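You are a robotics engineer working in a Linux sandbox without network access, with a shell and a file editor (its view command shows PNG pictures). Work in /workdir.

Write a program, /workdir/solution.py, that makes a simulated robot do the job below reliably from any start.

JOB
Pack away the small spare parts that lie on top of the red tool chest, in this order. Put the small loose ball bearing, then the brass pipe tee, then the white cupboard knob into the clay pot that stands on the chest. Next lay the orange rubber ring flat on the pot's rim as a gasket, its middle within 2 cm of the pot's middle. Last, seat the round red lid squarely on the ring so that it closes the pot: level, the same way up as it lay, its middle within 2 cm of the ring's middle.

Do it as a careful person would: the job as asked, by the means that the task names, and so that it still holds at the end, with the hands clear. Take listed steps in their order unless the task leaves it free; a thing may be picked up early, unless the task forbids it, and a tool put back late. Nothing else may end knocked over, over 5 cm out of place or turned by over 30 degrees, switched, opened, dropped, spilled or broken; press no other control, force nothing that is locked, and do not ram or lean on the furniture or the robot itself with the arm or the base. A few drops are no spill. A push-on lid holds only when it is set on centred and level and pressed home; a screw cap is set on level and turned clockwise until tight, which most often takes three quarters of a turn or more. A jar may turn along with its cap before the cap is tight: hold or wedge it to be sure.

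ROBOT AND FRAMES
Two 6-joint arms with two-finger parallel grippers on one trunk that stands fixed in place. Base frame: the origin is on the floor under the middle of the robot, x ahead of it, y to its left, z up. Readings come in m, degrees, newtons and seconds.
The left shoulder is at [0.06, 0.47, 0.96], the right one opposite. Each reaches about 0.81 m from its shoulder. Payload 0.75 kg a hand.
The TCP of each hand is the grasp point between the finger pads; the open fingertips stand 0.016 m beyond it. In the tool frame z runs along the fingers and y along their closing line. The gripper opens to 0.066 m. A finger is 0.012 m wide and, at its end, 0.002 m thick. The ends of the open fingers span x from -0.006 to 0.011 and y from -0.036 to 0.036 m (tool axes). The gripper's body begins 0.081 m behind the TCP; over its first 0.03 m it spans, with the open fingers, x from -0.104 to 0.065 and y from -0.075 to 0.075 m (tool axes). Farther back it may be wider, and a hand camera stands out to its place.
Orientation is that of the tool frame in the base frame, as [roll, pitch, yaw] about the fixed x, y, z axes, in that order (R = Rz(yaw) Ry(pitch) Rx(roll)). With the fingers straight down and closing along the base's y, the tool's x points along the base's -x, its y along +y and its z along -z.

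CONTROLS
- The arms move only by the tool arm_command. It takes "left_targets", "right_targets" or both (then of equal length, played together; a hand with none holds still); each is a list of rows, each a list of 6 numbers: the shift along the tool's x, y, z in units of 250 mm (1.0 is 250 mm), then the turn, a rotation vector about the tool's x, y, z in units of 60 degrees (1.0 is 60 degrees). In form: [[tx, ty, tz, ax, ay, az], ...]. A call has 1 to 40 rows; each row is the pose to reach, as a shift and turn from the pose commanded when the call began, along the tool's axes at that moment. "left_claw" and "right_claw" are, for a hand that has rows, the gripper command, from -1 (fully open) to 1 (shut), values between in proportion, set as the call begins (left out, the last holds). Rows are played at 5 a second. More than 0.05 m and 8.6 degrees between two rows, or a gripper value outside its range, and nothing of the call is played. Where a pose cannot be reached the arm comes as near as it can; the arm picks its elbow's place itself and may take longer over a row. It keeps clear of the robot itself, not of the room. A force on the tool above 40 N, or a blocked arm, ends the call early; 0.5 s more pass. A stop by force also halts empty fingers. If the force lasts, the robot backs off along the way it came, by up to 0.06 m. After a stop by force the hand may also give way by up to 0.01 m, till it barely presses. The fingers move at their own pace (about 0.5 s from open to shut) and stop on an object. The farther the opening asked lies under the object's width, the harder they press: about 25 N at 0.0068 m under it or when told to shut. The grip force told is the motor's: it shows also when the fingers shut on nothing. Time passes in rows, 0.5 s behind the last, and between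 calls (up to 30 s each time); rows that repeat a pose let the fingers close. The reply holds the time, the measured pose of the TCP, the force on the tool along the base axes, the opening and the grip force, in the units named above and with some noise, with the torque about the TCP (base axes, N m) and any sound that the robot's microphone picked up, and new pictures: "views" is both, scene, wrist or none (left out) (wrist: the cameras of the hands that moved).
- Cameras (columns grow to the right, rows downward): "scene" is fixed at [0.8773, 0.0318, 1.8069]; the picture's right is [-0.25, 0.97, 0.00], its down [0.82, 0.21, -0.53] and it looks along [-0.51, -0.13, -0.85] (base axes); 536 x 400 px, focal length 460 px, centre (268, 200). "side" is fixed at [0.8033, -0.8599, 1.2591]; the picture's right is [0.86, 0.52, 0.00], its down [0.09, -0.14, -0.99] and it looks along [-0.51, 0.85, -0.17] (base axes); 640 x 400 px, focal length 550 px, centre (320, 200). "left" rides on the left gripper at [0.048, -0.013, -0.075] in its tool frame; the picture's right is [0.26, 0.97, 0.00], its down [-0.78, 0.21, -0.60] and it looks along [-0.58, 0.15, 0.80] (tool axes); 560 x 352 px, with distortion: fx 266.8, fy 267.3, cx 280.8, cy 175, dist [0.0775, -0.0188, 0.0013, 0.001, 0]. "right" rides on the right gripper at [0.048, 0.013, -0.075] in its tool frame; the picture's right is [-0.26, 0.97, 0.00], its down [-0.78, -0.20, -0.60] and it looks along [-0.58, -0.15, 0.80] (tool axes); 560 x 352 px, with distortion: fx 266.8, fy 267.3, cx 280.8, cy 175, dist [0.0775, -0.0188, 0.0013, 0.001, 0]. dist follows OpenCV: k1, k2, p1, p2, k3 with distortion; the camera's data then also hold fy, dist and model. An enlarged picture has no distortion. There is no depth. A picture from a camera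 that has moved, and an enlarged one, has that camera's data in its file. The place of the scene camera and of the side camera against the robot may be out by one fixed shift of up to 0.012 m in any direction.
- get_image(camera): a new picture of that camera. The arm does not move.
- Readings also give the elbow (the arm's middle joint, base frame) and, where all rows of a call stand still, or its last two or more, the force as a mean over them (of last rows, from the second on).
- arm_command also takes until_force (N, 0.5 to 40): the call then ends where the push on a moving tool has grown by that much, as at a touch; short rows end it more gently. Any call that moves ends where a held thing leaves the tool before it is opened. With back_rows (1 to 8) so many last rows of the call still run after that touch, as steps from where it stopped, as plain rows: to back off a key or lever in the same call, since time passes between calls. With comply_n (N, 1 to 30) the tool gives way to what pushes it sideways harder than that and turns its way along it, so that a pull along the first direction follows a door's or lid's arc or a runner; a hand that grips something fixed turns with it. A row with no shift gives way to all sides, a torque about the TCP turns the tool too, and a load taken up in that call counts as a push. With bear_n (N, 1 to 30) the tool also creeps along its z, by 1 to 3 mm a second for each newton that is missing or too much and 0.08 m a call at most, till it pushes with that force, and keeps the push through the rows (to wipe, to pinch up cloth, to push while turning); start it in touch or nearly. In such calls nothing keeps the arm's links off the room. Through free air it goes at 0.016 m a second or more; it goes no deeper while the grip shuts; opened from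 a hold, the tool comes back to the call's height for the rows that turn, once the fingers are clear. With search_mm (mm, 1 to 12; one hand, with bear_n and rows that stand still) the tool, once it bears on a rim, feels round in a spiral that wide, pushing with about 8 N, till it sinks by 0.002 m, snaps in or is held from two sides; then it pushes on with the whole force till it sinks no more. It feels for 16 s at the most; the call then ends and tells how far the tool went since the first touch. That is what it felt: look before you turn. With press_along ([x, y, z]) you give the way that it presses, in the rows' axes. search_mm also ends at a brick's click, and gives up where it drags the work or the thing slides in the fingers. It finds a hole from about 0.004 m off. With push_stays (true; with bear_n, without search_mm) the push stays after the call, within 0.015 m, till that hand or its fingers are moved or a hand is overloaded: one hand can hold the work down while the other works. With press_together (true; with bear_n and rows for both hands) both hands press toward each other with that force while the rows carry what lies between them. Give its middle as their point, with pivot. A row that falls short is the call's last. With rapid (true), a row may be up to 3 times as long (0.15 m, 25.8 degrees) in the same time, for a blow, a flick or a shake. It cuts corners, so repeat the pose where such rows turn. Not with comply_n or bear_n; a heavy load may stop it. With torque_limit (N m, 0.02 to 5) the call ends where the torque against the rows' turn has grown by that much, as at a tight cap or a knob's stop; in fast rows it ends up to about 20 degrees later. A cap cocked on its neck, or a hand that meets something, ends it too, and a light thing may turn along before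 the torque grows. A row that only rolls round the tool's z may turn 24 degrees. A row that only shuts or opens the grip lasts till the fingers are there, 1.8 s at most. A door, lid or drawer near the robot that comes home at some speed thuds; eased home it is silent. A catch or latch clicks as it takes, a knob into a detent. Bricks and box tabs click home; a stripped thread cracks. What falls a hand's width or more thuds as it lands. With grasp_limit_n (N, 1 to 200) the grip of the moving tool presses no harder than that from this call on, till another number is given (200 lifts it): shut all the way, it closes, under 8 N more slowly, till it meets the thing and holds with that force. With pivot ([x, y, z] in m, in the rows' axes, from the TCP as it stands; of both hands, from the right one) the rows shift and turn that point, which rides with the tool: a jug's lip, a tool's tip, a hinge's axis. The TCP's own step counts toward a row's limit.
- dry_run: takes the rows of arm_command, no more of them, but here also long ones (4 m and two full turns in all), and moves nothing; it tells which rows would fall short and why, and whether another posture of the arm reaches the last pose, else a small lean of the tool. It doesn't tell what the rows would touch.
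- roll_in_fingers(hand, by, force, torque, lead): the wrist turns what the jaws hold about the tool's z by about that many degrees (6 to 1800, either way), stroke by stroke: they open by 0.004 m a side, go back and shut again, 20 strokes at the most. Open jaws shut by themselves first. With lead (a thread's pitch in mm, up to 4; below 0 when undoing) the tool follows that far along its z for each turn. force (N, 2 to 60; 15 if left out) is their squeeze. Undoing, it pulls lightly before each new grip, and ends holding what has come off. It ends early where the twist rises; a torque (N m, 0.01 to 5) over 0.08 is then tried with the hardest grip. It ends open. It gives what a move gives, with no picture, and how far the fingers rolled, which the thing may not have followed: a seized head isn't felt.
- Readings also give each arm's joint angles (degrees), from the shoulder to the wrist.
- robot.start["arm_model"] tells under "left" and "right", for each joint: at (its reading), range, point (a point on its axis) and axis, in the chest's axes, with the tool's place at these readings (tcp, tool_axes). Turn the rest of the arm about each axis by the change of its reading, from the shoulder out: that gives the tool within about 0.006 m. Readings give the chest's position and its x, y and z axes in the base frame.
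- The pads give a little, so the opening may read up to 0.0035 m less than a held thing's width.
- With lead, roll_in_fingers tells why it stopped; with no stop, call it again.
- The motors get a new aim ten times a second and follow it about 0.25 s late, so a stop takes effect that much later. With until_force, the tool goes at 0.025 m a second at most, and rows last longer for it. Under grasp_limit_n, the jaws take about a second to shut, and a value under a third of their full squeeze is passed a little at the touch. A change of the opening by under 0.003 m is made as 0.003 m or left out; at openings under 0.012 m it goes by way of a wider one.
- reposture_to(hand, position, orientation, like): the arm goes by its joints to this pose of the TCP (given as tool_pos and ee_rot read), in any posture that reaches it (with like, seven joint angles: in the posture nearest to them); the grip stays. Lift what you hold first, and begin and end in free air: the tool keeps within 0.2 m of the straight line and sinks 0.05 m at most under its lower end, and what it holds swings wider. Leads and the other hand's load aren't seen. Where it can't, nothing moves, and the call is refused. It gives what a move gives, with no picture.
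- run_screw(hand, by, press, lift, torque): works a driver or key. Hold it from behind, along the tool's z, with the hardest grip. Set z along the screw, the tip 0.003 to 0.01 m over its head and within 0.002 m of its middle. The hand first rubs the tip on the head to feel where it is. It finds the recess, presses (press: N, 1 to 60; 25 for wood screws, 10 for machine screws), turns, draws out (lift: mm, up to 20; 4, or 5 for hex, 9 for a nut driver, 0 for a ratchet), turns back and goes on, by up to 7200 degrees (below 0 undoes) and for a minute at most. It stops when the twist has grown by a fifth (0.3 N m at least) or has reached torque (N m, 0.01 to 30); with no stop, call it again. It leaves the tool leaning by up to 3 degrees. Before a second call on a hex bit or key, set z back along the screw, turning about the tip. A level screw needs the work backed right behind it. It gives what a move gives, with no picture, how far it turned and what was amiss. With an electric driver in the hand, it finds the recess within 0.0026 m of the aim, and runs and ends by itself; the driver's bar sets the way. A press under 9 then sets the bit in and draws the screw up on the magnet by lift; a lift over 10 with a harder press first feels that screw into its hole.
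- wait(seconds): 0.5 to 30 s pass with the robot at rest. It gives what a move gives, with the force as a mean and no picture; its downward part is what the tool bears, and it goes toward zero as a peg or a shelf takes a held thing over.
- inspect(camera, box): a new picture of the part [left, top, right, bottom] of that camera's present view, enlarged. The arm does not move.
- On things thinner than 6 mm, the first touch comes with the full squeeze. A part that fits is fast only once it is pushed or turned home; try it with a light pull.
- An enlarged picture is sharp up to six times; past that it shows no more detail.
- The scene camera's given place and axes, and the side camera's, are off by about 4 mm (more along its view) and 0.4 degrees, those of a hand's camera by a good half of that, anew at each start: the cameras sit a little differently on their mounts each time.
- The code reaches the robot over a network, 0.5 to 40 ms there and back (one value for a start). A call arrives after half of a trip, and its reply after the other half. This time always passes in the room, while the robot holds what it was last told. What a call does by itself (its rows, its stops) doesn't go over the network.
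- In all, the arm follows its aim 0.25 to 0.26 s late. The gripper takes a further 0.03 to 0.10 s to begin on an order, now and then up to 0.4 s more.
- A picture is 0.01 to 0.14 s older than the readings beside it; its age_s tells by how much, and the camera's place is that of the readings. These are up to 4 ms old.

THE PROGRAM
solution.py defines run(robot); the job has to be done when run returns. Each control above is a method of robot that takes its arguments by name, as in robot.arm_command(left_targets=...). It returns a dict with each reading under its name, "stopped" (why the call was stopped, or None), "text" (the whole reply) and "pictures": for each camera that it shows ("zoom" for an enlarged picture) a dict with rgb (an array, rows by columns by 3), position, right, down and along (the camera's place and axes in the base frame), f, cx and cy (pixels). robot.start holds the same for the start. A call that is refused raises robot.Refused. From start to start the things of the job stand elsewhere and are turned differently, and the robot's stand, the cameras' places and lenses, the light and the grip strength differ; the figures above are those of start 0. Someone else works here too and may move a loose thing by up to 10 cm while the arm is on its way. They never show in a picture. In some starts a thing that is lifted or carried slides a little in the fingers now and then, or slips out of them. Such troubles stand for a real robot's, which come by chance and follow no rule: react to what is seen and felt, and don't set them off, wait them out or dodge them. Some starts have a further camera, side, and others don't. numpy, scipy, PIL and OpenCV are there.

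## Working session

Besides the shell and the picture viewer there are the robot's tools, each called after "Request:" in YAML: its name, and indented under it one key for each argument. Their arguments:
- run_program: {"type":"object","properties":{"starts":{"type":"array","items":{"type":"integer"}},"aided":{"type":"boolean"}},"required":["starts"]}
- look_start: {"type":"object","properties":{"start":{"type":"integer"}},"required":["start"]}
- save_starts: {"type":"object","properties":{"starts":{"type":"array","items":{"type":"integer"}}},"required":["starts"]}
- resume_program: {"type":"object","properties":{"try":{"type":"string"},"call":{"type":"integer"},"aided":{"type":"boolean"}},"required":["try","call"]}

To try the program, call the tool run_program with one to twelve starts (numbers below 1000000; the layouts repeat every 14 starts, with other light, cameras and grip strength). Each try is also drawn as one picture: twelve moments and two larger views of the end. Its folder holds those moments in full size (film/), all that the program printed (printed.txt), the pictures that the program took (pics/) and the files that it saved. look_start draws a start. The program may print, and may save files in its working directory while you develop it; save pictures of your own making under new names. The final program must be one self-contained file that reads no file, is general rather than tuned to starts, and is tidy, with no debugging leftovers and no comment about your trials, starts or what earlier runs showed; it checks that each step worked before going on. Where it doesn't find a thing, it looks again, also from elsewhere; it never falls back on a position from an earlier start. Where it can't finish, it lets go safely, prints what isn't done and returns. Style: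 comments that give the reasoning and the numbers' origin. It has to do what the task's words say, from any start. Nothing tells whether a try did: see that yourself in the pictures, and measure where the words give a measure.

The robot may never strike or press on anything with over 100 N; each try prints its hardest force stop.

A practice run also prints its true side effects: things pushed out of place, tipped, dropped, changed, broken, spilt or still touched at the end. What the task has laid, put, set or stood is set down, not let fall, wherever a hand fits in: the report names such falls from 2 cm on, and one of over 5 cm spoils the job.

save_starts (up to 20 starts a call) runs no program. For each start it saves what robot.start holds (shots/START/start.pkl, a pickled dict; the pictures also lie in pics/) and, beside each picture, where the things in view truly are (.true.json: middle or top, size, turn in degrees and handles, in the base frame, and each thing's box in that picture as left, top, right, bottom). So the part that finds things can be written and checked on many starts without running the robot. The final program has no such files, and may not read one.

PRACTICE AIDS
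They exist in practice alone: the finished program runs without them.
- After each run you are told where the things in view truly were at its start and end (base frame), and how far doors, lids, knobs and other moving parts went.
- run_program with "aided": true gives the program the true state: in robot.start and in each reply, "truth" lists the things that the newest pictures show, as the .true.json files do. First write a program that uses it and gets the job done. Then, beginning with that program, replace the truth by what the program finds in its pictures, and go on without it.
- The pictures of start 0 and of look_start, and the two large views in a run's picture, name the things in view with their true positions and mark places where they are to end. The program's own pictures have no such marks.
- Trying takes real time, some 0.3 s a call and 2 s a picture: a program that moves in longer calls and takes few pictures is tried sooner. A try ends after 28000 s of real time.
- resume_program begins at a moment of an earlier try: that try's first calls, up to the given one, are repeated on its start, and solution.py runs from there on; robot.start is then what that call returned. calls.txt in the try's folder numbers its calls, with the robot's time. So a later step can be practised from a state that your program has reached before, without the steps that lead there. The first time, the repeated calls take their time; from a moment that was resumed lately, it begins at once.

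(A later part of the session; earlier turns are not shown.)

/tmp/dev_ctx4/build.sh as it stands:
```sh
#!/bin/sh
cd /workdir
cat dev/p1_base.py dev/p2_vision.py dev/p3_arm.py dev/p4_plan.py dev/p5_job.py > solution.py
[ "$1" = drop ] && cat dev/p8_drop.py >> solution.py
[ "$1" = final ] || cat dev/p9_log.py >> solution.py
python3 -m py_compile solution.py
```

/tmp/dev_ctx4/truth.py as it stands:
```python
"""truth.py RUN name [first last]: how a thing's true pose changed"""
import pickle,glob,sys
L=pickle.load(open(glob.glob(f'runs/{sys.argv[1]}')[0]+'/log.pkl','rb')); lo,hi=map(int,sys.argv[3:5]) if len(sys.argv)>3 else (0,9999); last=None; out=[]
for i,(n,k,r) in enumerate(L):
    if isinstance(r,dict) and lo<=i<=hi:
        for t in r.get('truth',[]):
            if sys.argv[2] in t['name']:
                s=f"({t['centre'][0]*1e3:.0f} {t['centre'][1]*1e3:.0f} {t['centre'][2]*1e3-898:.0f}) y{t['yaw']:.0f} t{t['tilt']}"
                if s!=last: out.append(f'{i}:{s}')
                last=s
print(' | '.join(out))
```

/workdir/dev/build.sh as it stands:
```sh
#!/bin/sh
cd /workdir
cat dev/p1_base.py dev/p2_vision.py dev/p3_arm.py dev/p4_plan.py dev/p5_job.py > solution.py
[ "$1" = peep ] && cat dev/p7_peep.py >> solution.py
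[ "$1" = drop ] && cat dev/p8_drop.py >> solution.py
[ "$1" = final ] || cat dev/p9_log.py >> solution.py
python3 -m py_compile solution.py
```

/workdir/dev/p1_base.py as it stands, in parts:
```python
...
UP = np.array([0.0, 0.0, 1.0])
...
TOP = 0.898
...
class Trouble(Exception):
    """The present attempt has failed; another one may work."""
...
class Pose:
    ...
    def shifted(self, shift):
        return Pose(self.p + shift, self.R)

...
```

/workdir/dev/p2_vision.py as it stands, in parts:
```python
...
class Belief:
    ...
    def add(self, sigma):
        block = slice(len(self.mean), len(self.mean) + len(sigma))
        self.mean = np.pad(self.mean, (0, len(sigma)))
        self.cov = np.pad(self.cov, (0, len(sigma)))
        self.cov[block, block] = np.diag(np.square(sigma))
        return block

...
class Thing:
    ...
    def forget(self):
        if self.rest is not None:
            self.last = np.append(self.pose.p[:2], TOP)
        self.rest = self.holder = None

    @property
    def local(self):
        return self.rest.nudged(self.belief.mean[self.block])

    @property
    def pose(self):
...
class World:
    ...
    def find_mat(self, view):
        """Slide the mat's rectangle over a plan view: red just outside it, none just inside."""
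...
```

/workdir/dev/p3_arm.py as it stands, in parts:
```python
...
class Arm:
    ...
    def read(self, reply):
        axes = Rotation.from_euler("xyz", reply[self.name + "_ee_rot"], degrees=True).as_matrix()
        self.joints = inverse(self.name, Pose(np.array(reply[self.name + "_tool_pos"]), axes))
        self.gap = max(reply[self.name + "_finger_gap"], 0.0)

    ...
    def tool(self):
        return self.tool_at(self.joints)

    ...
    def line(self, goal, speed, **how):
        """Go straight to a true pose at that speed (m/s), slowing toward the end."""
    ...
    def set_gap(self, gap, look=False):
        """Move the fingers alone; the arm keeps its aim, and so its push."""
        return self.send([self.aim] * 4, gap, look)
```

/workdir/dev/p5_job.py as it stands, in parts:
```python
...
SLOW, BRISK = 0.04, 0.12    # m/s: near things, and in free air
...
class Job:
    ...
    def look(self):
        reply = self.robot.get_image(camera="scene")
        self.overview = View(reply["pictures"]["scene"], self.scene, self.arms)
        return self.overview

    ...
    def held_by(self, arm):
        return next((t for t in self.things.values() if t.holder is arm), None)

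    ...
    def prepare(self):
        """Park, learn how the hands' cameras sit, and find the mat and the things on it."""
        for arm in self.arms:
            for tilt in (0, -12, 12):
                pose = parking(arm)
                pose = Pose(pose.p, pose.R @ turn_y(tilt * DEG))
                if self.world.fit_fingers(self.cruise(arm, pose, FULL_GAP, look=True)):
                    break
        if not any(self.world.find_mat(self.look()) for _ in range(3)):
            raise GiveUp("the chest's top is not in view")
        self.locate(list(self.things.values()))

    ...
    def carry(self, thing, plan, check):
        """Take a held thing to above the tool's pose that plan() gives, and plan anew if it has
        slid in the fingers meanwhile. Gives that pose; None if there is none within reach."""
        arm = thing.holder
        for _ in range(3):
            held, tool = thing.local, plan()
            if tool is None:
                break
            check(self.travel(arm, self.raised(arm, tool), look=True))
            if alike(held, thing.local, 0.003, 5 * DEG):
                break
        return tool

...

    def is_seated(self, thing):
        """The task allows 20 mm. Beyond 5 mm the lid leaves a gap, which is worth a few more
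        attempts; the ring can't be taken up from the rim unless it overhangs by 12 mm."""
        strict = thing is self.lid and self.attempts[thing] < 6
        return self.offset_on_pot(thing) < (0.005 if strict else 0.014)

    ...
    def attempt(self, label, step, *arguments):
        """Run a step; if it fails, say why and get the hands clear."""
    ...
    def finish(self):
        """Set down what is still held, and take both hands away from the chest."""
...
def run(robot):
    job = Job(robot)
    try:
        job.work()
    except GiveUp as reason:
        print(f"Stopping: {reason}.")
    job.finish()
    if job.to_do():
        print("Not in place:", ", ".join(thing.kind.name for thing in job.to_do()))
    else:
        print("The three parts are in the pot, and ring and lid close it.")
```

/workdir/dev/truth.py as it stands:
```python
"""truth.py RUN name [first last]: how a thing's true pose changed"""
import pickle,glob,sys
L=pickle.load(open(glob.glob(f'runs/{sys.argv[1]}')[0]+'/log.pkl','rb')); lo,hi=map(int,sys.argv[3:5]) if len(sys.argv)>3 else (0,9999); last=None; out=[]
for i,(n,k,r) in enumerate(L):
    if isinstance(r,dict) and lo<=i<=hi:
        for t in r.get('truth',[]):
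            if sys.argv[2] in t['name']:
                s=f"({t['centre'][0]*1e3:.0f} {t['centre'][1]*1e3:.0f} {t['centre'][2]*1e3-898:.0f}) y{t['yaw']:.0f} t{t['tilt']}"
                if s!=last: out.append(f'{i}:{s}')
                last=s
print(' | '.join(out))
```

Request:
run_program:
  starts: [56,57,58,59,60,61,62,63,64,65]
  aided: true

```text
start 56: the program ran to its end; ended at 87 s after 46 calls; force stops 0; side effects: none; picture: runs/013_start56/film.png
truly, at the start (base frame, m): ball bearing middle [0.389, -0.045, 0.903], turned 64.0 degrees; clay pot middle [0.487, 0.092, 0.934], turned -60.0 degrees; pipe tee middle [0.454, -0.007, 0.907], turned -172.0 degrees; cupboard knob middle [0.314, 0.015, 0.91], turned 145.0 degrees; rubber jar ring middle [0.588, 0.208, 0.899], turned 11.0 degrees; spare jar lid middle [0.331, 0.094, 0.903], turned 25.0 degrees; bearing block middle [0.417, -0.17, 0.935], turned -98.0 degrees; tool chest spanners drawer middle [0.453, 0.07, 0.817], slid to 0.0 (shut 0.0, open 0.304)
truly, at the end (base frame, m): ball bearing middle [0.389, -0.045, 0.903], turned 64.0 degrees; clay pot middle [0.487, 0.091, 0.934], turned -60.0 degrees; pipe tee middle [0.454, -0.007, 0.907], turned -172.0 degrees; cupboard knob middle [0.314, 0.015, 0.91], turned 145.0 degrees; rubber jar ring middle [0.485, 0.093, 0.971], turned -71.0 degrees; spare jar lid middle [0.331, 0.094, 0.903], turned 25.0 degrees
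truly, parts that move: tool chest spanners drawer slides from 0 (shut) to 304 (open) mm: 0 at the start, 0 to 0 on the way, 0 at the end
rubber ring: test drop at clay pot 49
The three parts are in the pot, and ring and lid close it.
calls 47 real 141 cpu 9

start 57: the program ran to its end; ended at 100 s after 44 calls; force stops 0; side effects: none; picture: runs/013_start57/film.png
truly, at the start (base frame, m): ball bearing middle [0.365, -0.046, 0.903], turned 14.0 degrees; clay pot middle [0.535, 0.045, 0.934], turned -26.0 degrees; pipe tee middle [0.541, -0.047, 0.907], turned -142.0 degrees; cupboard knob middle [0.369, 0.006, 0.91], turned -5.0 degrees; rubber jar ring middle [0.628, 0.202, 0.899], turned -37.0 degrees; spare jar lid middle [0.383, 0.162, 0.903], turned -146.0 degrees; bearing block middle [0.538, -0.22, 0.935], turned -98.0 degrees; tool chest spanners drawer middle [0.503, 0.02, 0.817], slid to 0.0 (shut 0.0, open 0.304)
truly, at the end (base frame, m): ball bearing middle [0.365, -0.046, 0.903], turned 14.0 degrees; clay pot middle [0.535, 0.045, 0.934], turned -25.0 degrees; pipe tee middle [0.541, -0.047, 0.907], turned -142.0 degrees; cupboard knob middle [0.369, 0.006, 0.91], turned -5.0 degrees; rubber jar ring middle [0.536, 0.044, 0.971], turned -131.0 degrees; spare jar lid middle [0.383, 0.162, 0.903], turned -146.0 degrees
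truly, parts that move: tool chest spanners drawer slides from 0 (shut) to 304 (open) mm: 0 at the start, 0 to 0 on the way, 0 at the end
rubber ring: test drop at red lid 45
The three parts are in the pot, and ring and lid close it.
calls 45 real 179 cpu 29

start 58: the program ran to its end; ended at 106 s after 46 calls; force stops 0; side effects: none; picture: runs/013_start58/film.png
truly, at the start (base frame, m): ball bearing middle [0.441, -0.097, 0.903], turned -115.0 degrees; clay pot middle [0.499, 0.043, 0.934], turned -176.0 degrees; pipe tee middle [0.491, -0.124, 0.907], turned -87.0 degrees; cupboard knob middle [0.459, -0.04, 0.91], turned 139.0 degrees; rubber jar ring middle [0.414, 0.162, 0.899], turned -1.0 degrees; spare jar lid middle [0.468, 0.271, 0.903], turned 7.0 degrees; bearing block middle [0.45, -0.22, 0.935], turned -98.0 degrees; tool chest spanners drawer middle [0.453, 0.02, 0.817], slid to 0.0 (shut 0.0, open 0.304)
truly, at the end (base frame, m): ball bearing middle [0.441, -0.097, 0.903], turned -115.0 degrees; clay pot middle [0.499, 0.043, 0.934], turned -175.0 degrees; pipe tee middle [0.491, -0.124, 0.907], turned -87.0 degrees; cupboard knob middle [0.459, -0.04, 0.91], turned 139.0 degrees; rubber jar ring middle [0.495, 0.048, 0.971], turned -41.0 degrees; spare jar lid middle [0.461, 0.279, 0.903], turned 1.0 degrees
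truly, parts that move: tool chest spanners drawer slides from 0 (shut) to 304 (open) mm: 0 at the start, 0 to 0 on the way, 0 at the end; tool chest sockets drawer slides from 0 (shut) to 304 (open) mm: 0 at the start, 0 to 0 on the way, 0 at the end; tool chest drivers drawer slides from 0 (shut) to 304 (open) mm: 0 at the start, 0 to 0 on the way, 0 at the end; tool chest pliers drawer slides from 0 (shut) to 304 (open) mm: 0 at the start, 0 to 0 on the way, 0 at the end; tool chest clamps drawer slides from 0 (shut) to 304 (open) mm: 0 at the start, 0 to 0 on the way, 0 at the end
rubber ring: test drop at red lid 44
The three parts are in the pot, and ring and lid close it.
calls 47 real 189 cpu 31

start 59: the program ran to its end; ended at 95 s after 63 calls; force stops 0; side effects: none; picture: runs/013_start59/film.png
truly, at the start (base frame, m): ball bearing middle [0.358, -0.133, 0.903], turned 122.0 degrees; clay pot middle [0.495, 0.047, 0.934], turned 49.0 degrees; pipe tee middle [0.475, -0.044, 0.907], turned 140.0 degrees; cupboard knob middle [0.374, 0.018, 0.91], turned -157.0 degrees; rubber jar ring middle [0.534, 0.238, 0.899], turned 6.0 degrees; spare jar lid middle [0.328, 0.256, 0.903], turned 172.0 degrees; bearing block middle [0.463, -0.22, 0.935], turned -98.0 degrees; tool chest spanners drawer middle [0.453, 0.02, 0.817], slid to 0.0 (shut 0.0, open 0.304)
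truly, at the end (base frame, m): ball bearing middle [0.358, -0.133, 0.903], turned 122.0 degrees; clay pot middle [0.497, 0.043, 0.934], turned 47.0 degrees; pipe tee middle [0.475, -0.044, 0.907], turned 140.0 degrees; cupboard knob middle [0.374, 0.018, 0.91], turned -157.0 degrees; rubber jar ring middle [0.498, 0.045, 0.971], turned 17.0 degrees; spare jar lid middle [0.328, 0.256, 0.903], turned 172.0 degrees
truly, parts that move: tool chest spanners drawer slides from 0 (shut) to 304 (open) mm: 0 at the start, 0 to 0 on the way, 0 at the end
rubber ring: test drop at clay pot 51
The three parts are in the pot, and ring and lid close it.
calls 64 real 170 cpu 11

start 60: the program ran to its end; ended at 83 s after 48 calls; force stops 0; side effects: none; picture: runs/013_start60/film.png
truly, at the start (base frame, m): ball bearing middle [0.319, -0.038, 0.903], turned 69.0 degrees; clay pot middle [0.504, 0.082, 0.934], turned 92.0 degrees; pipe tee middle [0.472, -0.01, 0.907], turned 96.0 degrees; cupboard knob middle [0.383, -0.033, 0.91], turned 54.0 degrees; rubber jar ring middle [0.639, 0.214, 0.899], turned 55.0 degrees; spare jar lid middle [0.464, 0.366, 0.903], turned 167.0 degrees; tool chest spanners drawer middle [0.453, 0.12, 0.817], slid to 0.0 (shut 0.0, open 0.304)
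truly, at the end (base frame, m): ball bearing middle [0.319, -0.038, 0.903], turned 69.0 degrees; clay pot middle [0.504, 0.081, 0.934], turned 91.0 degrees; pipe tee middle [0.472, -0.01, 0.907], turned 96.0 degrees; cupboard knob middle [0.383, -0.033, 0.91], turned 54.0 degrees; rubber jar ring middle [0.506, 0.079, 0.971], turned -158.0 degrees; spare jar lid middle [0.464, 0.366, 0.903], turned 167.0 degrees
truly, parts that move: tool chest spanners drawer slides from 0 (shut) to 304 (open) mm: 0 at the start, 0 to 0 on the way, 0 at the end
rubber ring: test drop at clay pot 54
The three parts are in the pot, and ring and lid close it.
calls 49 real 133 cpu 7

start 61: the program ran to its end; ended at 95 s after 51 calls; force stops 0; side effects: none; picture: runs/013_start61/film.png
truly, at the start (base frame, m): ball bearing middle [0.334, -0.124, 0.903], turned 2.0 degrees; clay pot middle [0.483, 0.048, 0.934], turned 61.0 degrees; pipe tee middle [0.446, -0.069, 0.907], turned -36.0 degrees; cupboard knob middle [0.384, 0.046, 0.91], turned -116.0 degrees; rubber jar ring middle [0.502, 0.192, 0.899], turned -123.0 degrees; spare jar lid middle [0.383, 0.193, 0.903], turned 50.0 degrees; bearing block middle [0.355, -0.22, 0.935], turned -98.0 degrees; tool chest spanners drawer middle [0.453, 0.02, 0.817], slid to 0.0 (shut 0.0, open 0.304)
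truly, at the end (base frame, m): ball bearing middle [0.334, -0.124, 0.903], turned 2.0 degrees; clay pot middle [0.483, 0.048, 0.934], turned 61.0 degrees; pipe tee middle [0.446, -0.069, 0.907], turned -36.0 degrees; cupboard knob middle [0.384, 0.046, 0.91], turned -116.0 degrees; rubber jar ring middle [0.482, 0.048, 0.971], turned -123.0 degrees; spare jar lid middle [0.383, 0.194, 0.903], turned 51.0 degrees
truly, parts that move: tool chest spanners drawer slides from 0 (shut) to 304 (open) mm: 0 at the start, 0 to 0 on the way, 0 at the end
rubber ring: test drop at red lid 45
The three parts are in the pot, and ring and lid close it.
calls 52 real 176 cpu 30

start 62: the program ran to its end; ended at 28 s after 14 calls; force stops 0; side effects: rubber jar ring is still touched; picture: runs/013_start62/film.png
truly, at the start (base frame, m): ball bearing middle [0.323, -0.148, 0.903], turned 8.0 degrees; clay pot middle [0.486, -0.06, 0.934], turned 90.0 degrees; pipe tee middle [0.477, -0.145, 0.907], turned -46.0 degrees; cupboard knob middle [0.416, -0.186, 0.91], turned 115.0 degrees; rubber jar ring middle [0.529, 0.202, 0.899], turned -110.0 degrees; spare jar lid middle [0.413, 0.164, 0.903], turned 53.0 degrees; bearing block middle [0.466, -0.32, 0.935], turned -98.0 degrees; tool chest spanners drawer middle [0.453, -0.08, 0.817], slid to 0.0 (shut 0.0, open 0.304); tool chest sockets drawer middle [0.45, -0.08, 0.747], slid to 0.0 (shut 0.0, open 0.304)
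truly, at the end (base frame, m): ball bearing middle [0.323, -0.148, 0.903], turned 8.0 degrees; clay pot middle [0.486, -0.06, 0.934], turned 90.0 degrees; pipe tee middle [0.477, -0.145, 0.907], turned -46.0 degrees; cupboard knob middle [0.416, -0.186, 0.91], turned 115.0 degrees; rubber jar ring middle [0.527, 0.203, 0.927], turned -110.0 degrees; spare jar lid middle [0.413, 0.164, 0.903], turned 53.0 degrees; wash leather middle [0.512, 0.32, 0.723], its own corners [[0.631, 0.331, 0.642], [0.405, 0.335, 0.639], [0.398, 0.309, 0.636], [0.623, 0.308, 0.632]], 9% lying open; bearing block middle [0.466, -0.32, 0.935], turned -98.0 degrees
truly, parts that move: tool chest spanners drawer slides from 0 (shut) to 304 (open) mm: 0 at the start, 0 to 0 on the way, 0 at the end; tool chest sockets drawer slides from 0 (shut) to 304 (open) mm: 0 at the start, 0 to 0 on the way, 0 at the end

    tool = self.carry(thing, plan, check)
  File "solution.py", line 1917, in _prop
    job.travel(arm, job.raised(arm, plan_level(arm, thing.local, spot + .012 * UP, 0.002)[1]))
                    ~~~~~~~~~~^^^^^^^^^^^^^^^^^^^^^^^^^^^^^^^^^^^^^^^^^^^^^^^^^^^^^^^^^^^^^^^
  File "solution.py", line 1549, in raised
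    return lifted(arm, pose, max(self.too_low_by(arm, pose), 0))
                                 ~~~~~~~~~~~~~~~^^^^^^^^^^^
  File "solution.py", line 1546, in too_low_by
    return lift_needed(pose(np.vstack([hand_skin(arm.gap), thing.load])), self.posts(thing))
                       ~~~~^^^^^^^^^^^^^^^^^^^^^^^^^^^^^^^^^^^^^^^^^^^^^
TypeError: 'NoneType' object is not callable

calls 15 real 44 cpu 6

start 63: the program ran to its end; ended at 251 s after 64 calls; force stops 0; side effects: none; picture: runs/013_start63/film.png
truly, at the start (base frame, m): ball bearing middle [0.474, -0.167, 0.903], turned -81.0 degrees; clay pot middle [0.521, -0.052, 0.934], turned -122.0 degrees; pipe tee middle [0.551, -0.169, 0.907], turned 6.0 degrees; cupboard knob middle [0.436, -0.07, 0.91], turned -106.0 degrees; rubber jar ring middle [0.664, 0.21, 0.899], turned -131.0 degrees; spare jar lid middle [0.415, 0.169, 0.903], turned 97.0 degrees; bearing block middle [0.54, -0.27, 0.935], turned -98.0 degrees; tool chest spanners drawer middle [0.503, -0.03, 0.817], slid to 0.0 (shut 0.0, open 0.304)
truly, at the end (base frame, m): ball bearing middle [0.474, -0.167, 0.903], turned -81.0 degrees; clay pot middle [0.521, -0.052, 0.934], turned -122.0 degrees; pipe tee middle [0.551, -0.169, 0.907], turned 6.0 degrees; cupboard knob middle [0.436, -0.07, 0.91], turned -106.0 degrees; rubber jar ring middle [0.522, -0.051, 0.971], turned 169.0 degrees; spare jar lid middle [0.415, 0.169, 0.903], turned 97.0 degrees
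truly, parts that move: tool chest spanners drawer slides from 0 (shut) to 304 (open) mm: 0 at the start, 0 to 0 on the way, 0 at the end; tool chest sockets drawer slides from 0 (shut) to 304 (open) mm: 0 at the start, 0 to 0 on the way, 0 at the end; tool chest drivers drawer slides from 0 (shut) to 304 (open) mm: 0 at the start, 0 to 0 on the way, 0 at the end; tool chest pliers drawer slides from 0 (shut) to 304 (open) mm: 0 at the start, 0 to 0 on the way, 0 at the end; tool chest clamps drawer slides from 0 (shut) to 304 (open) mm: 0 at the start, 0 to 0 on the way, 0 at the end
rubber ring: test drop at clay pot 46
rubber ring: it lies otherwise than the grip was planned for
rubber ring: it lies otherwise than the grip was planned for
rubber ring: no arm can get at it
The three parts are in the pot, and ring and lid close it.
calls 65 real 496 cpu 124

start 64: the program ran to its end; ended at 82 s after 43 calls; force stops 0; side effects: none; picture: runs/013_start64/film.png
truly, at the start (base frame, m): ball bearing middle [0.313, -0.078, 0.903], turned -159.0 degrees; clay pot middle [0.494, -0.033, 0.934], turned 2.0 degrees; pipe tee middle [0.368, -0.026, 0.907], turned -160.0 degrees; cupboard knob middle [0.331, 0.074, 0.91], turned -94.0 degrees; rubber jar ring middle [0.511, 0.176, 0.899], turned 64.0 degrees; spare jar lid middle [0.393, 0.219, 0.903], turned 140.0 degrees; bearing block middle [0.39, -0.212, 0.935], turned -98.0 degrees; tool chest spanners drawer middle [0.453, 0.07, 0.817], slid to 0.0 (shut 0.0, open 0.304)
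truly, at the end (base frame, m): ball bearing middle [0.313, -0.078, 0.903], turned -159.0 degrees; clay pot middle [0.494, -0.033, 0.934], turned 3.0 degrees; pipe tee middle [0.368, -0.026, 0.907], turned -160.0 degrees; cupboard knob middle [0.331, 0.074, 0.91], turned -94.0 degrees; rubber jar ring middle [0.495, -0.035, 0.971], turned 51.0 degrees; spare jar lid middle [0.393, 0.219, 0.903], turned 140.0 degrees
truly, parts that move: tool chest spanners drawer slides from 0 (shut) to 304 (open) mm: 0 at the start, 0 to 0 on the way, 0 at the end
rubber ring: it has slipped out of the fingers
The three parts are in the pot, and ring and lid close it.
calls 44 real 124 cpu 9

start 65: the program ran to its end; ended at 77 s after 41 calls; force stops 0; side effects: none; picture: runs/013_start65/film.png
truly, at the start (base frame, m): ball bearing middle [0.332, -0.051, 0.903], turned 111.0 degrees; clay pot middle [0.462, 0.027, 0.934], turned 163.0 degrees; pipe tee middle [0.498, -0.098, 0.907], turned 153.0 degrees; cupboard knob middle [0.317, 0.012, 0.91], turned 158.0 degrees; rubber jar ring middle [0.48, 0.244, 0.899], turned 158.0 degrees; spare jar lid middle [0.316, 0.197, 0.903], turned -83.0 degrees; bearing block middle [0.39, -0.166, 0.935], turned -98.0 degrees; tool chest spanners drawer middle [0.453, 0.02, 0.817], slid to 0.0 (shut 0.0, open 0.304)
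truly, at the end (base frame, m): ball bearing middle [0.332, -0.051, 0.903], turned 111.0 degrees; clay pot middle [0.462, 0.027, 0.934], turned 163.0 degrees; pipe tee middle [0.498, -0.098, 0.907], turned 153.0 degrees; cupboard knob middle [0.317, 0.012, 0.91], turned 158.0 degrees; rubber jar ring middle [0.463, 0.027, 0.971], turned -159.0 degrees; spare jar lid middle [0.316, 0.197, 0.903], turned -83.0 degrees
truly, parts that move: tool chest spanners drawer slides from 0 (shut) to 304 (open) mm: 0 at the start, 0 to 0 on the way, 0 at the end
rubber ring: test drop at clay pot 43
The three parts are in the pot, and ring and lid close it.
calls 42 real 129 cpu 8
```

```bash
cd /workdir; for s in 56 57 58 59 60 61 63 64 65; do echo "$s: $(python3 dev/truth.py 013_start$s 'jar ring' | cut -c1-520)"; done; python3 dev/replay.py 013_start58 14 47 2>&1 | grep -v "miss\|ring?" | cut -c1-170 | tail -42
```

```text
56: 0:(588 208 1) y11 t0 | 15:(596 208 3) y1 t2 | 16:(597 207 18) y1 t2 | 17:(597 207 33) y1 t2 | 18:(519 128 93) y-11 t1 | 28:(538 149 2) y-66 t180 | 29:(538 152 9) y-66 t179 | 30:(537 153 96) y-66 t179 | 31:(485 92 93) y-71 t179 | 33:(485 93 87) y-71 t179 | 35:(486 92 83) y-71 t179 | 36:(485 92 74) y-71 t179 | 38:(485 93 73) y-71 t180
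57: 0:(628 202 1) y-37 t0 | 15:(627 203 1) y-34 t0 | 16:(625 203 8) y-34 t1 | 17:(624 204 30) y-34 t1 | 18:(434 170 38) y-46 t1 | 19:(432 169 8) y-44 t9 | 28:(432 169 8) y-43 t9 | 29:(431 169 18) y-43 t9 | 30:(430 168 37) y-43 t9 | 31:(535 47 98) y-132 t0 | 33:(535 45 82) y-132 t0 | 34:(535 45 83) y-132 t0 | 35:(535 44 80) y-133 t0 | 36:(535 44 76) y-132 t1 | 38:(536 44 73) y-131 t0
58: 0:(414 162 1) y-1 t0 | 12:(412 161 2) y-6 t0 | 13:(412 163 13) y-6 t2 | 14:(411 163 29) y-6 t2 | 15:(447 231 31) y5 t1 | 16:(449 235 8) y6 t10 | 25:(446 235 9) y11 t11 | 26:(444 233 26) y20 t18 | 27:(444 233 43) y20 t18 | 28:(498 48 100) y-40 t14 | 30:(493 47 86) y-41 t14 | 31:(493 47 87) y-41 t14 | 32:(494 46 86) y-41 t14 | 33:(495 46 83) y-40 t13 | 35:(495 47 91) y-40 t14 | 36:(492 45 94) y-41 t13 | 37:(494 46 92) y-40 t14 | 38:(494 44 82) y-41 t13 | 40:(495 48 73) y-41 t0
59: 0:(534 238 1) y6 t0 | 22:(535 233 2) y1 t1 | 23:(533 233 12) y1 t1 | 24:(533 234 33) y1 t1 | 25:(505 95 94) y-15 t1 | 26:(505 128 1) y22 t180 | 35:(507 122 2) y28 t180 | 36:(506 124 10) y28 t179 | 37:(506 124 94) y28 t179 | 38:(495 46 94) y16 t179 | 40:(497 45 86) y16 t178 | 42:(496 46 79) y16 t178 | 43:(494 47 82) y16 t179 | 44:(497 45 74) y16 t179 | 45:(498 45 74) y16 t179 | 46:(497 44 84) y16 t179 | 47:(495 45 81) y16 t179 | 48:(499 45 74) y16 t178 | 50:(499 46 82) y16 t178 | 51:(496 45 83) y16 t178 | 52:(496 44
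60: 0:(639 214 1) y55 t0 | 15:(637 211 2) y51 t0 | 16:(637 212 12) y51 t0 | 17:(637 211 32) y51 t1 | 18:(545 115 96) y33 t1 | 19:(590 146 1) y-144 t180 | 30:(589 146 1) y-146 t180 | 31:(589 146 8) y-147 t180 | 32:(588 148 87) y-146 t180 | 33:(508 78 92) y-157 t179 | 35:(506 80 86) y-157 t179 | 37:(506 82 81) y-157 t179 | 38:(506 81 74) y-157 t179 | 40:(506 79 73) y-158 t180
61: 0:(502 192 1) y-123 t0 | 21:(505 194 2) y-121 t0 | 22:(504 191 12) y-121 t1 | 23:(504 191 32) y-121 t0 | 24:(431 191 35) y-122 t1 | 25:(429 192 8) y-121 t9 | 34:(425 190 8) y-126 t10 | 35:(424 191 20) y-126 t10 | 36:(424 191 39) y-126 t10 | 37:(480 50 96) y-123 t1 | 39:(486 46 86) y-123 t1 | 41:(483 50 78) y-123 t0 | 42:(484 49 81) y-123 t0 | 43:(483 48 74) y-123 t1 | 45:(482 48 73) y-123 t0
63: 0:(664 210 1) y-131 t0 | 12:(663 211 2) y-136 t0 | 13:(660 212 7) y-136 t1 | 14:(661 212 31) y-136 t1 | 15:(529 5 111) y-145 t1 | 16:(529 -5 41) y-177 t81 | 30:(533 -6 44) y-177 t81 | 31:(534 -8 63) y-178 t81 | 32:(531 0 125) y-177 t80 | 33:(397 43 38) y180 t1 | 34:(397 43 18) y-179 t1 | 35:(396 45 10) y-179 t1 | 36:(396 44 7) y-179 t2 | 37:(396 44 1) y-179 t0 | 48:(397 44 2) y-179 t0 | 49:(399 45 15) y-179 t1 | 50:(399 46 30) y-179 t1 | 51:(520 -48 98) y169 t0 | 53:(522 -51 86) y169 t0 | 55:(522 -52 81) y169 t1 | 
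64: 0:(511 176 1) y64 t0 | 14:(512 174 2) y63 t0 | 15:(512 175 12) y63 t0 | 16:(512 176 32) y63 t0 | 17:(508 63 1) y52 t0 | 26:(506 61 2) y51 t0 | 27:(506 62 11) y51 t0 | 28:(505 62 94) y51 t0 | 29:(492 -35 94) y51 t1 | 31:(496 -35 83) y52 t1 | 33:(493 -32 80) y52 t0 | 34:(494 -35 74) y51 t1 | 36:(495 -35 73) y51 t0
65: 0:(480 244 1) y158 t0 | 12:(483 240 2) y152 t1 | 13:(482 240 13) y152 t1 | 14:(482 239 34) y152 t1 | 15:(470 71 94) y137 t1 | 25:(481 118 2) y-159 t180 | 26:(479 119 8) y-159 t179 | 27:(479 119 94) y-159 t179 | 28:(465 27 97) y-159 t180 | 30:(464 26 83) y-159 t180 | 32:(463 27 80) y-159 t180 | 33:(463 27 74) y-159 t180 | 35:(463 27 73) y-159 t180
15 left 7 rows tip (466.4 249.6 32.6) tilt 26 gap 7.4 F [14.2, -8.4, -0.4] lid(3.9 -12.9) 
16 left 4 rows tip (466.1 249.7 32.8) tilt 26 gap 20.7 F [5.7, -3.0, -5.1] lid(3.7 -12.7) 
rubber ring: test drop at red lid 44
17 left 4 rows tip (466.3 250.6 45.0) tilt 25 gap 20.7 F [1.4, -1.1, -9.3] lid(3.8 -11.8) 
18 left 6 rows tip (466.9 253.1 121.0) tilt 25 gap 20.7 F [1.5, -1.1, -8.5] lid(4.4 -9.4) 
  19 view scene lid+0.89 pot+1.00 blk+0.86 
  19 view scene lid+0.89 pot+1.00 ring+0.67 blk+0.86 
  19 view scene lid+0.89 ?+1.00 pot+1.00 blk+0.86 
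  19 view scene lid+0.89 ?+1.00 pot+1.00 blk+0.86 
  19 view scene lid+0.89 ?+1.00 pot+1.00 blk+0.86 
  19 view scene lid+0.89 ?+1.00 pot+1.00 blk+0.86 
  19 view scene lid+0.89 ?+1.00 pot+1.00 blk+0.86 
  19 view scene ??0.22 lid+0.94 pot+1.00 blk+0.86 
20 left 18 rows tip (383.0 166.5 118.6) tilt 32 gap 65.5 F [-5.6, 10.5, -3.5] None(-59.0 -59.7) 
  20 view left ?+0.83 pot+0.96 lid+0.98 
21 left 7 rows tip (432.9 183.6 46.3) tilt 32 gap 65.5 F [0.6, -1.9, 5.4] None(-10.3 -44.2) 
  21 view left ?+0.90 lid+0.92 
22 left 6 rows tip (443.6 188.2 26.4) tilt 31 gap 25.4 F [0.3, -2.5, 6.0] None(-0.1 -39.2) 
  22 view left ?+0.88 lid+1.00 
23 left 5 rows tip (449.5 192.4 13.3) tilt 31 gap 25.4 F [-1.2, -1.2, 4.7] None(5.7 -34.8) 
24 left 5 rows tip (455.5 193.6 3.6) tilt 31 gap 25.4 F [-1.6, -1.2, 8.0] None(11.7 -33.7) 
25 left 4 rows tip (456.7 194.3 3.4) tilt 31 gap 9.0 F [-0.7, -2.5, 9.4] None(12.9 -33.0) 
26 left 4 rows tip (456.7 195.9 15.8) tilt 31 gap 7.4 F [0.4, -1.6, -9.1] lid(-6.7 -68.7) 
27 left 3 rows tip (456.3 195.8 32.9) tilt 31 gap 7.4 F [0.6, 0.2, -8.3] lid(-7.1 -68.8) 
28 left 16 rows tip (471.8 7.9 92.7) tilt 25 gap 7.4 F [-17.3, 19.0, -7.3] pot(-20.6 -29.2) 
30 left 4 rows tip (469.7 8.8 78.5) tilt 25 gap 7.4 F [22.0, -22.2, 5.9] pot(-24.3 -27.4) 
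32 left 3 rows tip (471.1 8.5 77.8) tilt 25 gap 7.4 F [16.6, -18.4, 3.3] pot(-23.1 -27.6) 
33 left 4 rows tip (473.2 7.7 74.6) tilt 26 gap 7.4 F [17.6, -18.7, 6.8] pot(-21.1 -28.3) 
  34 view scene ring+0.60 pot+0.85 knob+0.98 brg+0.98 ring@(2.8 -0.9 69.7)t5 true(-4.0 3.0 83.0)t13
35 left 4 rows tip (473.9 9.4 83.4) tilt 26 gap 7.4 F [-8.4, 9.4, -3.2] pot(-20.5 -26.0) 
36 left 3 rows tip (469.8 7.5 86.8) tilt 25 gap 7.4 F [-17.9, 18.6, -6.7] pot(-24.6 -27.9) 
37 left 3 rows tip (472.1 8.3 84.1) tilt 26 gap 7.4 F [5.9, -4.8, 6.4] pot(-22.3 -27.1) 
38 left 4 rows tip (471.7 6.7 74.5) tilt 26 gap 7.4 F [13.9, -17.0, 9.1] pot(-22.7 -28.7) 
40 left 4 rows tip (471.0 7.8 72.7) tilt 25 gap 17.5 F [8.9, -10.9, 5.8] pot(-23.4 -26.5) 
41 left 4 rows tip (470.7 7.7 84.0) tilt 25 gap 17.5 F [-16.8, 18.8, -7.1] pot(-23.7 -26.6) 
42 left 4 rows tip (469.7 8.8 120.7) tilt 25 gap 17.5 F [-18.8, 20.6, -10.6] pot(-24.7 -25.5) 
43 left 4 rows tip (469.7 7.6 121.3) tilt 25 gap 65.9 F [-18.8, 20.0, -9.4] pot(-24.7 -26.8) 
  43 view left ring+0.86 pot+1.00 knob+1.00 brg+1.00 tee+1.00 blk+0.74 ring@(-3.4 5.8 71.9)t0 true(-4.0 5.0 73.0)t0
  44 view scene lid+1.00 pot+1.00 blk+0.86 ring@(-3.2 5.7 71.9)t0 true(-4.0 5.0 73.0)t0
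  45 view scene ring+0.75 pot+1.00 knob+0.93 brg+0.96 ring@(-3.7 5.2 71.9)t0 true(-4.0 5.0 73.0)t0
46 left 36 rows tip (243.0 617.1 188.2) tilt 15 gap 65.9 F [9.4, 9.4, 4.9] lid(-214.7 347.7) 
The three parts are in the pot, and ring and lid close it.
```

```bash
cd /workdir; python3 dev/truth.py 013_start59 'clay pot'; python3 dev/replay.py 013_start59 38 64 2>&1 | cut -c1-170 | tail -52
```

```text
0:(495 47 36) y49 t0 | 37:(496 45 36) y47 t0 | 44:(497 45 36) y46 t1 | 46:(496 45 36) y47 t0 | 48:(497 45 37) y47 t2 | 50:(497 45 36) y47 t0 | 54:(498 43 36) y47 t1 | 56:(497 43 36) y47 t0
rubber ring: test drop at clay pot 51
38 left 7 rows tip (521.2 74.1 95.0) tilt 26 gap 7.0 F [-8.4, 7.0, -1.1] pot(25.5 24.7) 
  38 view left ring+0.93 pot+1.00 blk?0.80 ring@(-0.8 0.0 92.1)t2 true(-1.0 1.0 94.0)t179
  39 view scene pot+0.98 ring@(-0.7 0.0 92.1)t2 true(-1.0 1.0 94.0)t179
40 left 4 rows tip (523.4 72.8 86.0) tilt 26 gap 7.0 F [21.6, -17.7, 5.7] pot(26.2 24.5) 
  40 view left ring+0.96 pot+1.00 blk?0.73 ring@(1.8 -1.1 84.1)t2 true(1.0 0.0 86.0)t178
  41 view scene pot+1.00 ring@(1.8 -1.2 84.1)t2 true(1.0 0.0 86.0)t178
42 left 3 rows tip (522.4 74.0 78.8) tilt 26 gap 7.0 F [21.6, -19.0, 3.3] pot(24.9 25.8) 
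43 left 3 rows tip (520.8 75.3 81.9) tilt 26 gap 7.0 F [-1.5, 2.4, -8.6] pot(23.3 27.1) 
44 left 4 rows tip (523.6 72.8 73.9) tilt 27 gap 7.0 F [12.7, -8.0, 13.1] pot(26.1 24.6) 
  44 view left ring+0.72 pot?0.70 blk?0.25 ring@(2.2 -1.5 71.9)t1 true(0.0 0.0 74.0)t179
  45 view scene ring?0.38 pot+0.92 ring@(1.9 -0.9 71.9)t1 true(1.0 0.0 74.0)t179
46 left 4 rows tip (522.8 71.9 84.5) tilt 27 gap 7.0 F [-14.0, 12.5, -8.0] pot(25.0 24.3) 
47 left 3 rows tip (521.4 73.3 80.9) tilt 26 gap 7.0 F [2.0, -2.1, 5.2] pot(23.6 25.7) 
48 left 4 rows tip (524.7 73.7 73.9) tilt 27 gap 7.0 F [11.7, -9.4, 12.5] pot(26.8 26.2) 
  48 view left ring+0.79 pot?0.50 blk?0.25 ring@(3.1 -0.0 72.3)t1 true(2.0 0.0 74.0)t178
  49 view scene pot+0.67 ring@(3.1 0.2 72.3)t1 true(2.0 0.0 74.0)t178
50 left 4 rows tip (524.7 73.9 81.5) tilt 27 gap 7.0 F [-14.8, 10.8, -7.2] pot(26.9 26.6) 
51 left 3 rows tip (522.2 73.5 82.9) tilt 26 gap 7.0 F [-1.3, 2.0, 0.7] pot(24.3 26.1) 
52 left 3 rows tip (521.6 71.7 78.4) tilt 26 gap 7.0 F [8.7, -8.3, 6.0] pot(23.7 24.4) 
53 left 3 rows tip (522.6 75.3 81.4) tilt 26 gap 7.0 F [-20.6, 15.3, -7.2] pot(24.7 28.0) 
54 left 4 rows tip (524.4 73.2 73.9) tilt 27 gap 7.0 F [14.0, -9.7, 14.4] pot(26.6 25.8) 
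  54 view left ring+0.93 pot?0.60 blk?0.25 ring@(2.9 -0.3 71.9)t1 true(1.0 2.0 74.0)t179
  55 view scene pot+0.88 ring@(2.1 1.0 71.9)t1 true(1.0 2.0 74.0)t179
56 left 4 rows tip (522.0 72.2 70.6) tilt 27 gap 18.1 F [-4.5, 4.8, 0.7] pot(23.5 26.1) 
57 left 4 rows tip (520.9 71.7 82.2) tilt 26 gap 18.1 F [5.3, -2.3, -0.3] ring(20.2 24.6) 
58 left 4 rows tip (521.2 71.3 121.0) tilt 26 gap 18.1 F [-20.1, 17.1, -9.5] ring(20.5 24.2) 
59 left 4 rows tip (521.3 71.2 120.7) tilt 26 gap 65.9 F [-1.0, 1.5, 2.2] ring(20.6 24.1) 
  59 view left ring?0.41 tee?0.38 blk+0.96 ring@(2.0 1.2 72.0)t0 true(1.0 2.0 73.0)t180
  60 view scene pot?1.00 lid+0.86 blk+0.90 ring@(2.0 1.2 72.0)t0 true(1.0 2.0 73.0)t180
  61 view scene ring?0.08 pot+1.00 tee+1.00 ring@(2.0 1.2 72.0)t0 true(1.0 2.0 73.0)t180
62 left 36 rows tip (462.8 46.4 121.8) tilt 19 gap 65.9 F [1.5, -2.7, -5.6] pot(-36.0 0.4) 
  62 view left ring+0.75 pot+1.00 knob+1.00 lid+1.00 ring@(1.0 1.8 72.0)t0 true(1.0 2.0 73.0)t180
63 left 32 rows tip (243.5 613.0 186.3) tilt 14 gap 65.9 F [9.4, 8.0, 4.2] lid(-88.4 356.1) 
The three parts are in the pot, and ring and lid close it.
```

```bash
cd /workdir; python3 - <<'E'
import sys; sys.path.insert(0,'dev'); from sub import sub
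sub('p2_vision.py','''    def local(self):
        return self.rest''','''    def local(self):
        if self.rest is None:
            raise Trouble(f"the {self.kind.name} is no longer where it was")
        return self.rest''')
sub('p5_job.py','''        if not any(self.world.find_mat(self.look()) for _ in range(3)):
''','''        if not (self.world.mat or any(self.world.find_mat(self.look()) for _ in range(3))):
''','''    def is_seated(self, thing):''','''    def let_go(self, thing):
        """The last resort: lower the held thing where it is until it rests, and open."""
        arm = thing.holder
        height = arm.tool(thing.load)[:, 2].min() - TOP
        for _ in range(int(height / 0.005) + 1):
            goal = arm.tool.shifted(-0.005 * UP)
            arm.line(goal, SLOW, touching=True)
            if (arm.tool.p - goal.p)[2] > 0.004:
                break
        arm.set_gap(thing.width + 0.009)
        thing.forget()

    def is_seated(self, thing):''','''            for _ in range(3):
                if self.held_by(arm):
                    self.attempt("putting down", self.set_aside, self.held_by(arm))
''','''            for step in (self.set_aside, self.set_aside, self.let_go):
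                if self.held_by(arm):
                    self.attempt("putting down", step, self.held_by(arm))
''','''        print(f"Stopping: {reason}.")
    job.finish()
''','''        print(f"Stopping: {reason}.")
    finally:
        job.finish()
''')
E
dev/build.sh; awk 'length>100{print FILENAME": "FNR": "length}' dev/p[1-5]*.py; python3 - <<'E'
import re,ast
s=''.join(open(f'/workdir/dev/{f}.py').read() for f in 'p1_base p2_vision p3_arm p4_plan p5_job'.split())
t=ast.parse(s); names=set()
for n in ast.walk(t):
    if isinstance(n,(ast.FunctionDef,ast.ClassDef)): names.add(n.name)
    if isinstance(n,ast.Name) and isinstance(n.ctx,ast.Store): names.add(n.id)
    if isinstance(n,ast.Attribute) and isinstance(n.ctx,ast.Store): names.add(n.attr)
    if isinstance(n,ast.arg): names.add(n.arg)
print([n for n in names if len(re.findall(r'\b'+n+r'\b',s))<2])
E
```

```text
['run', '__mul__', '__call__']
```

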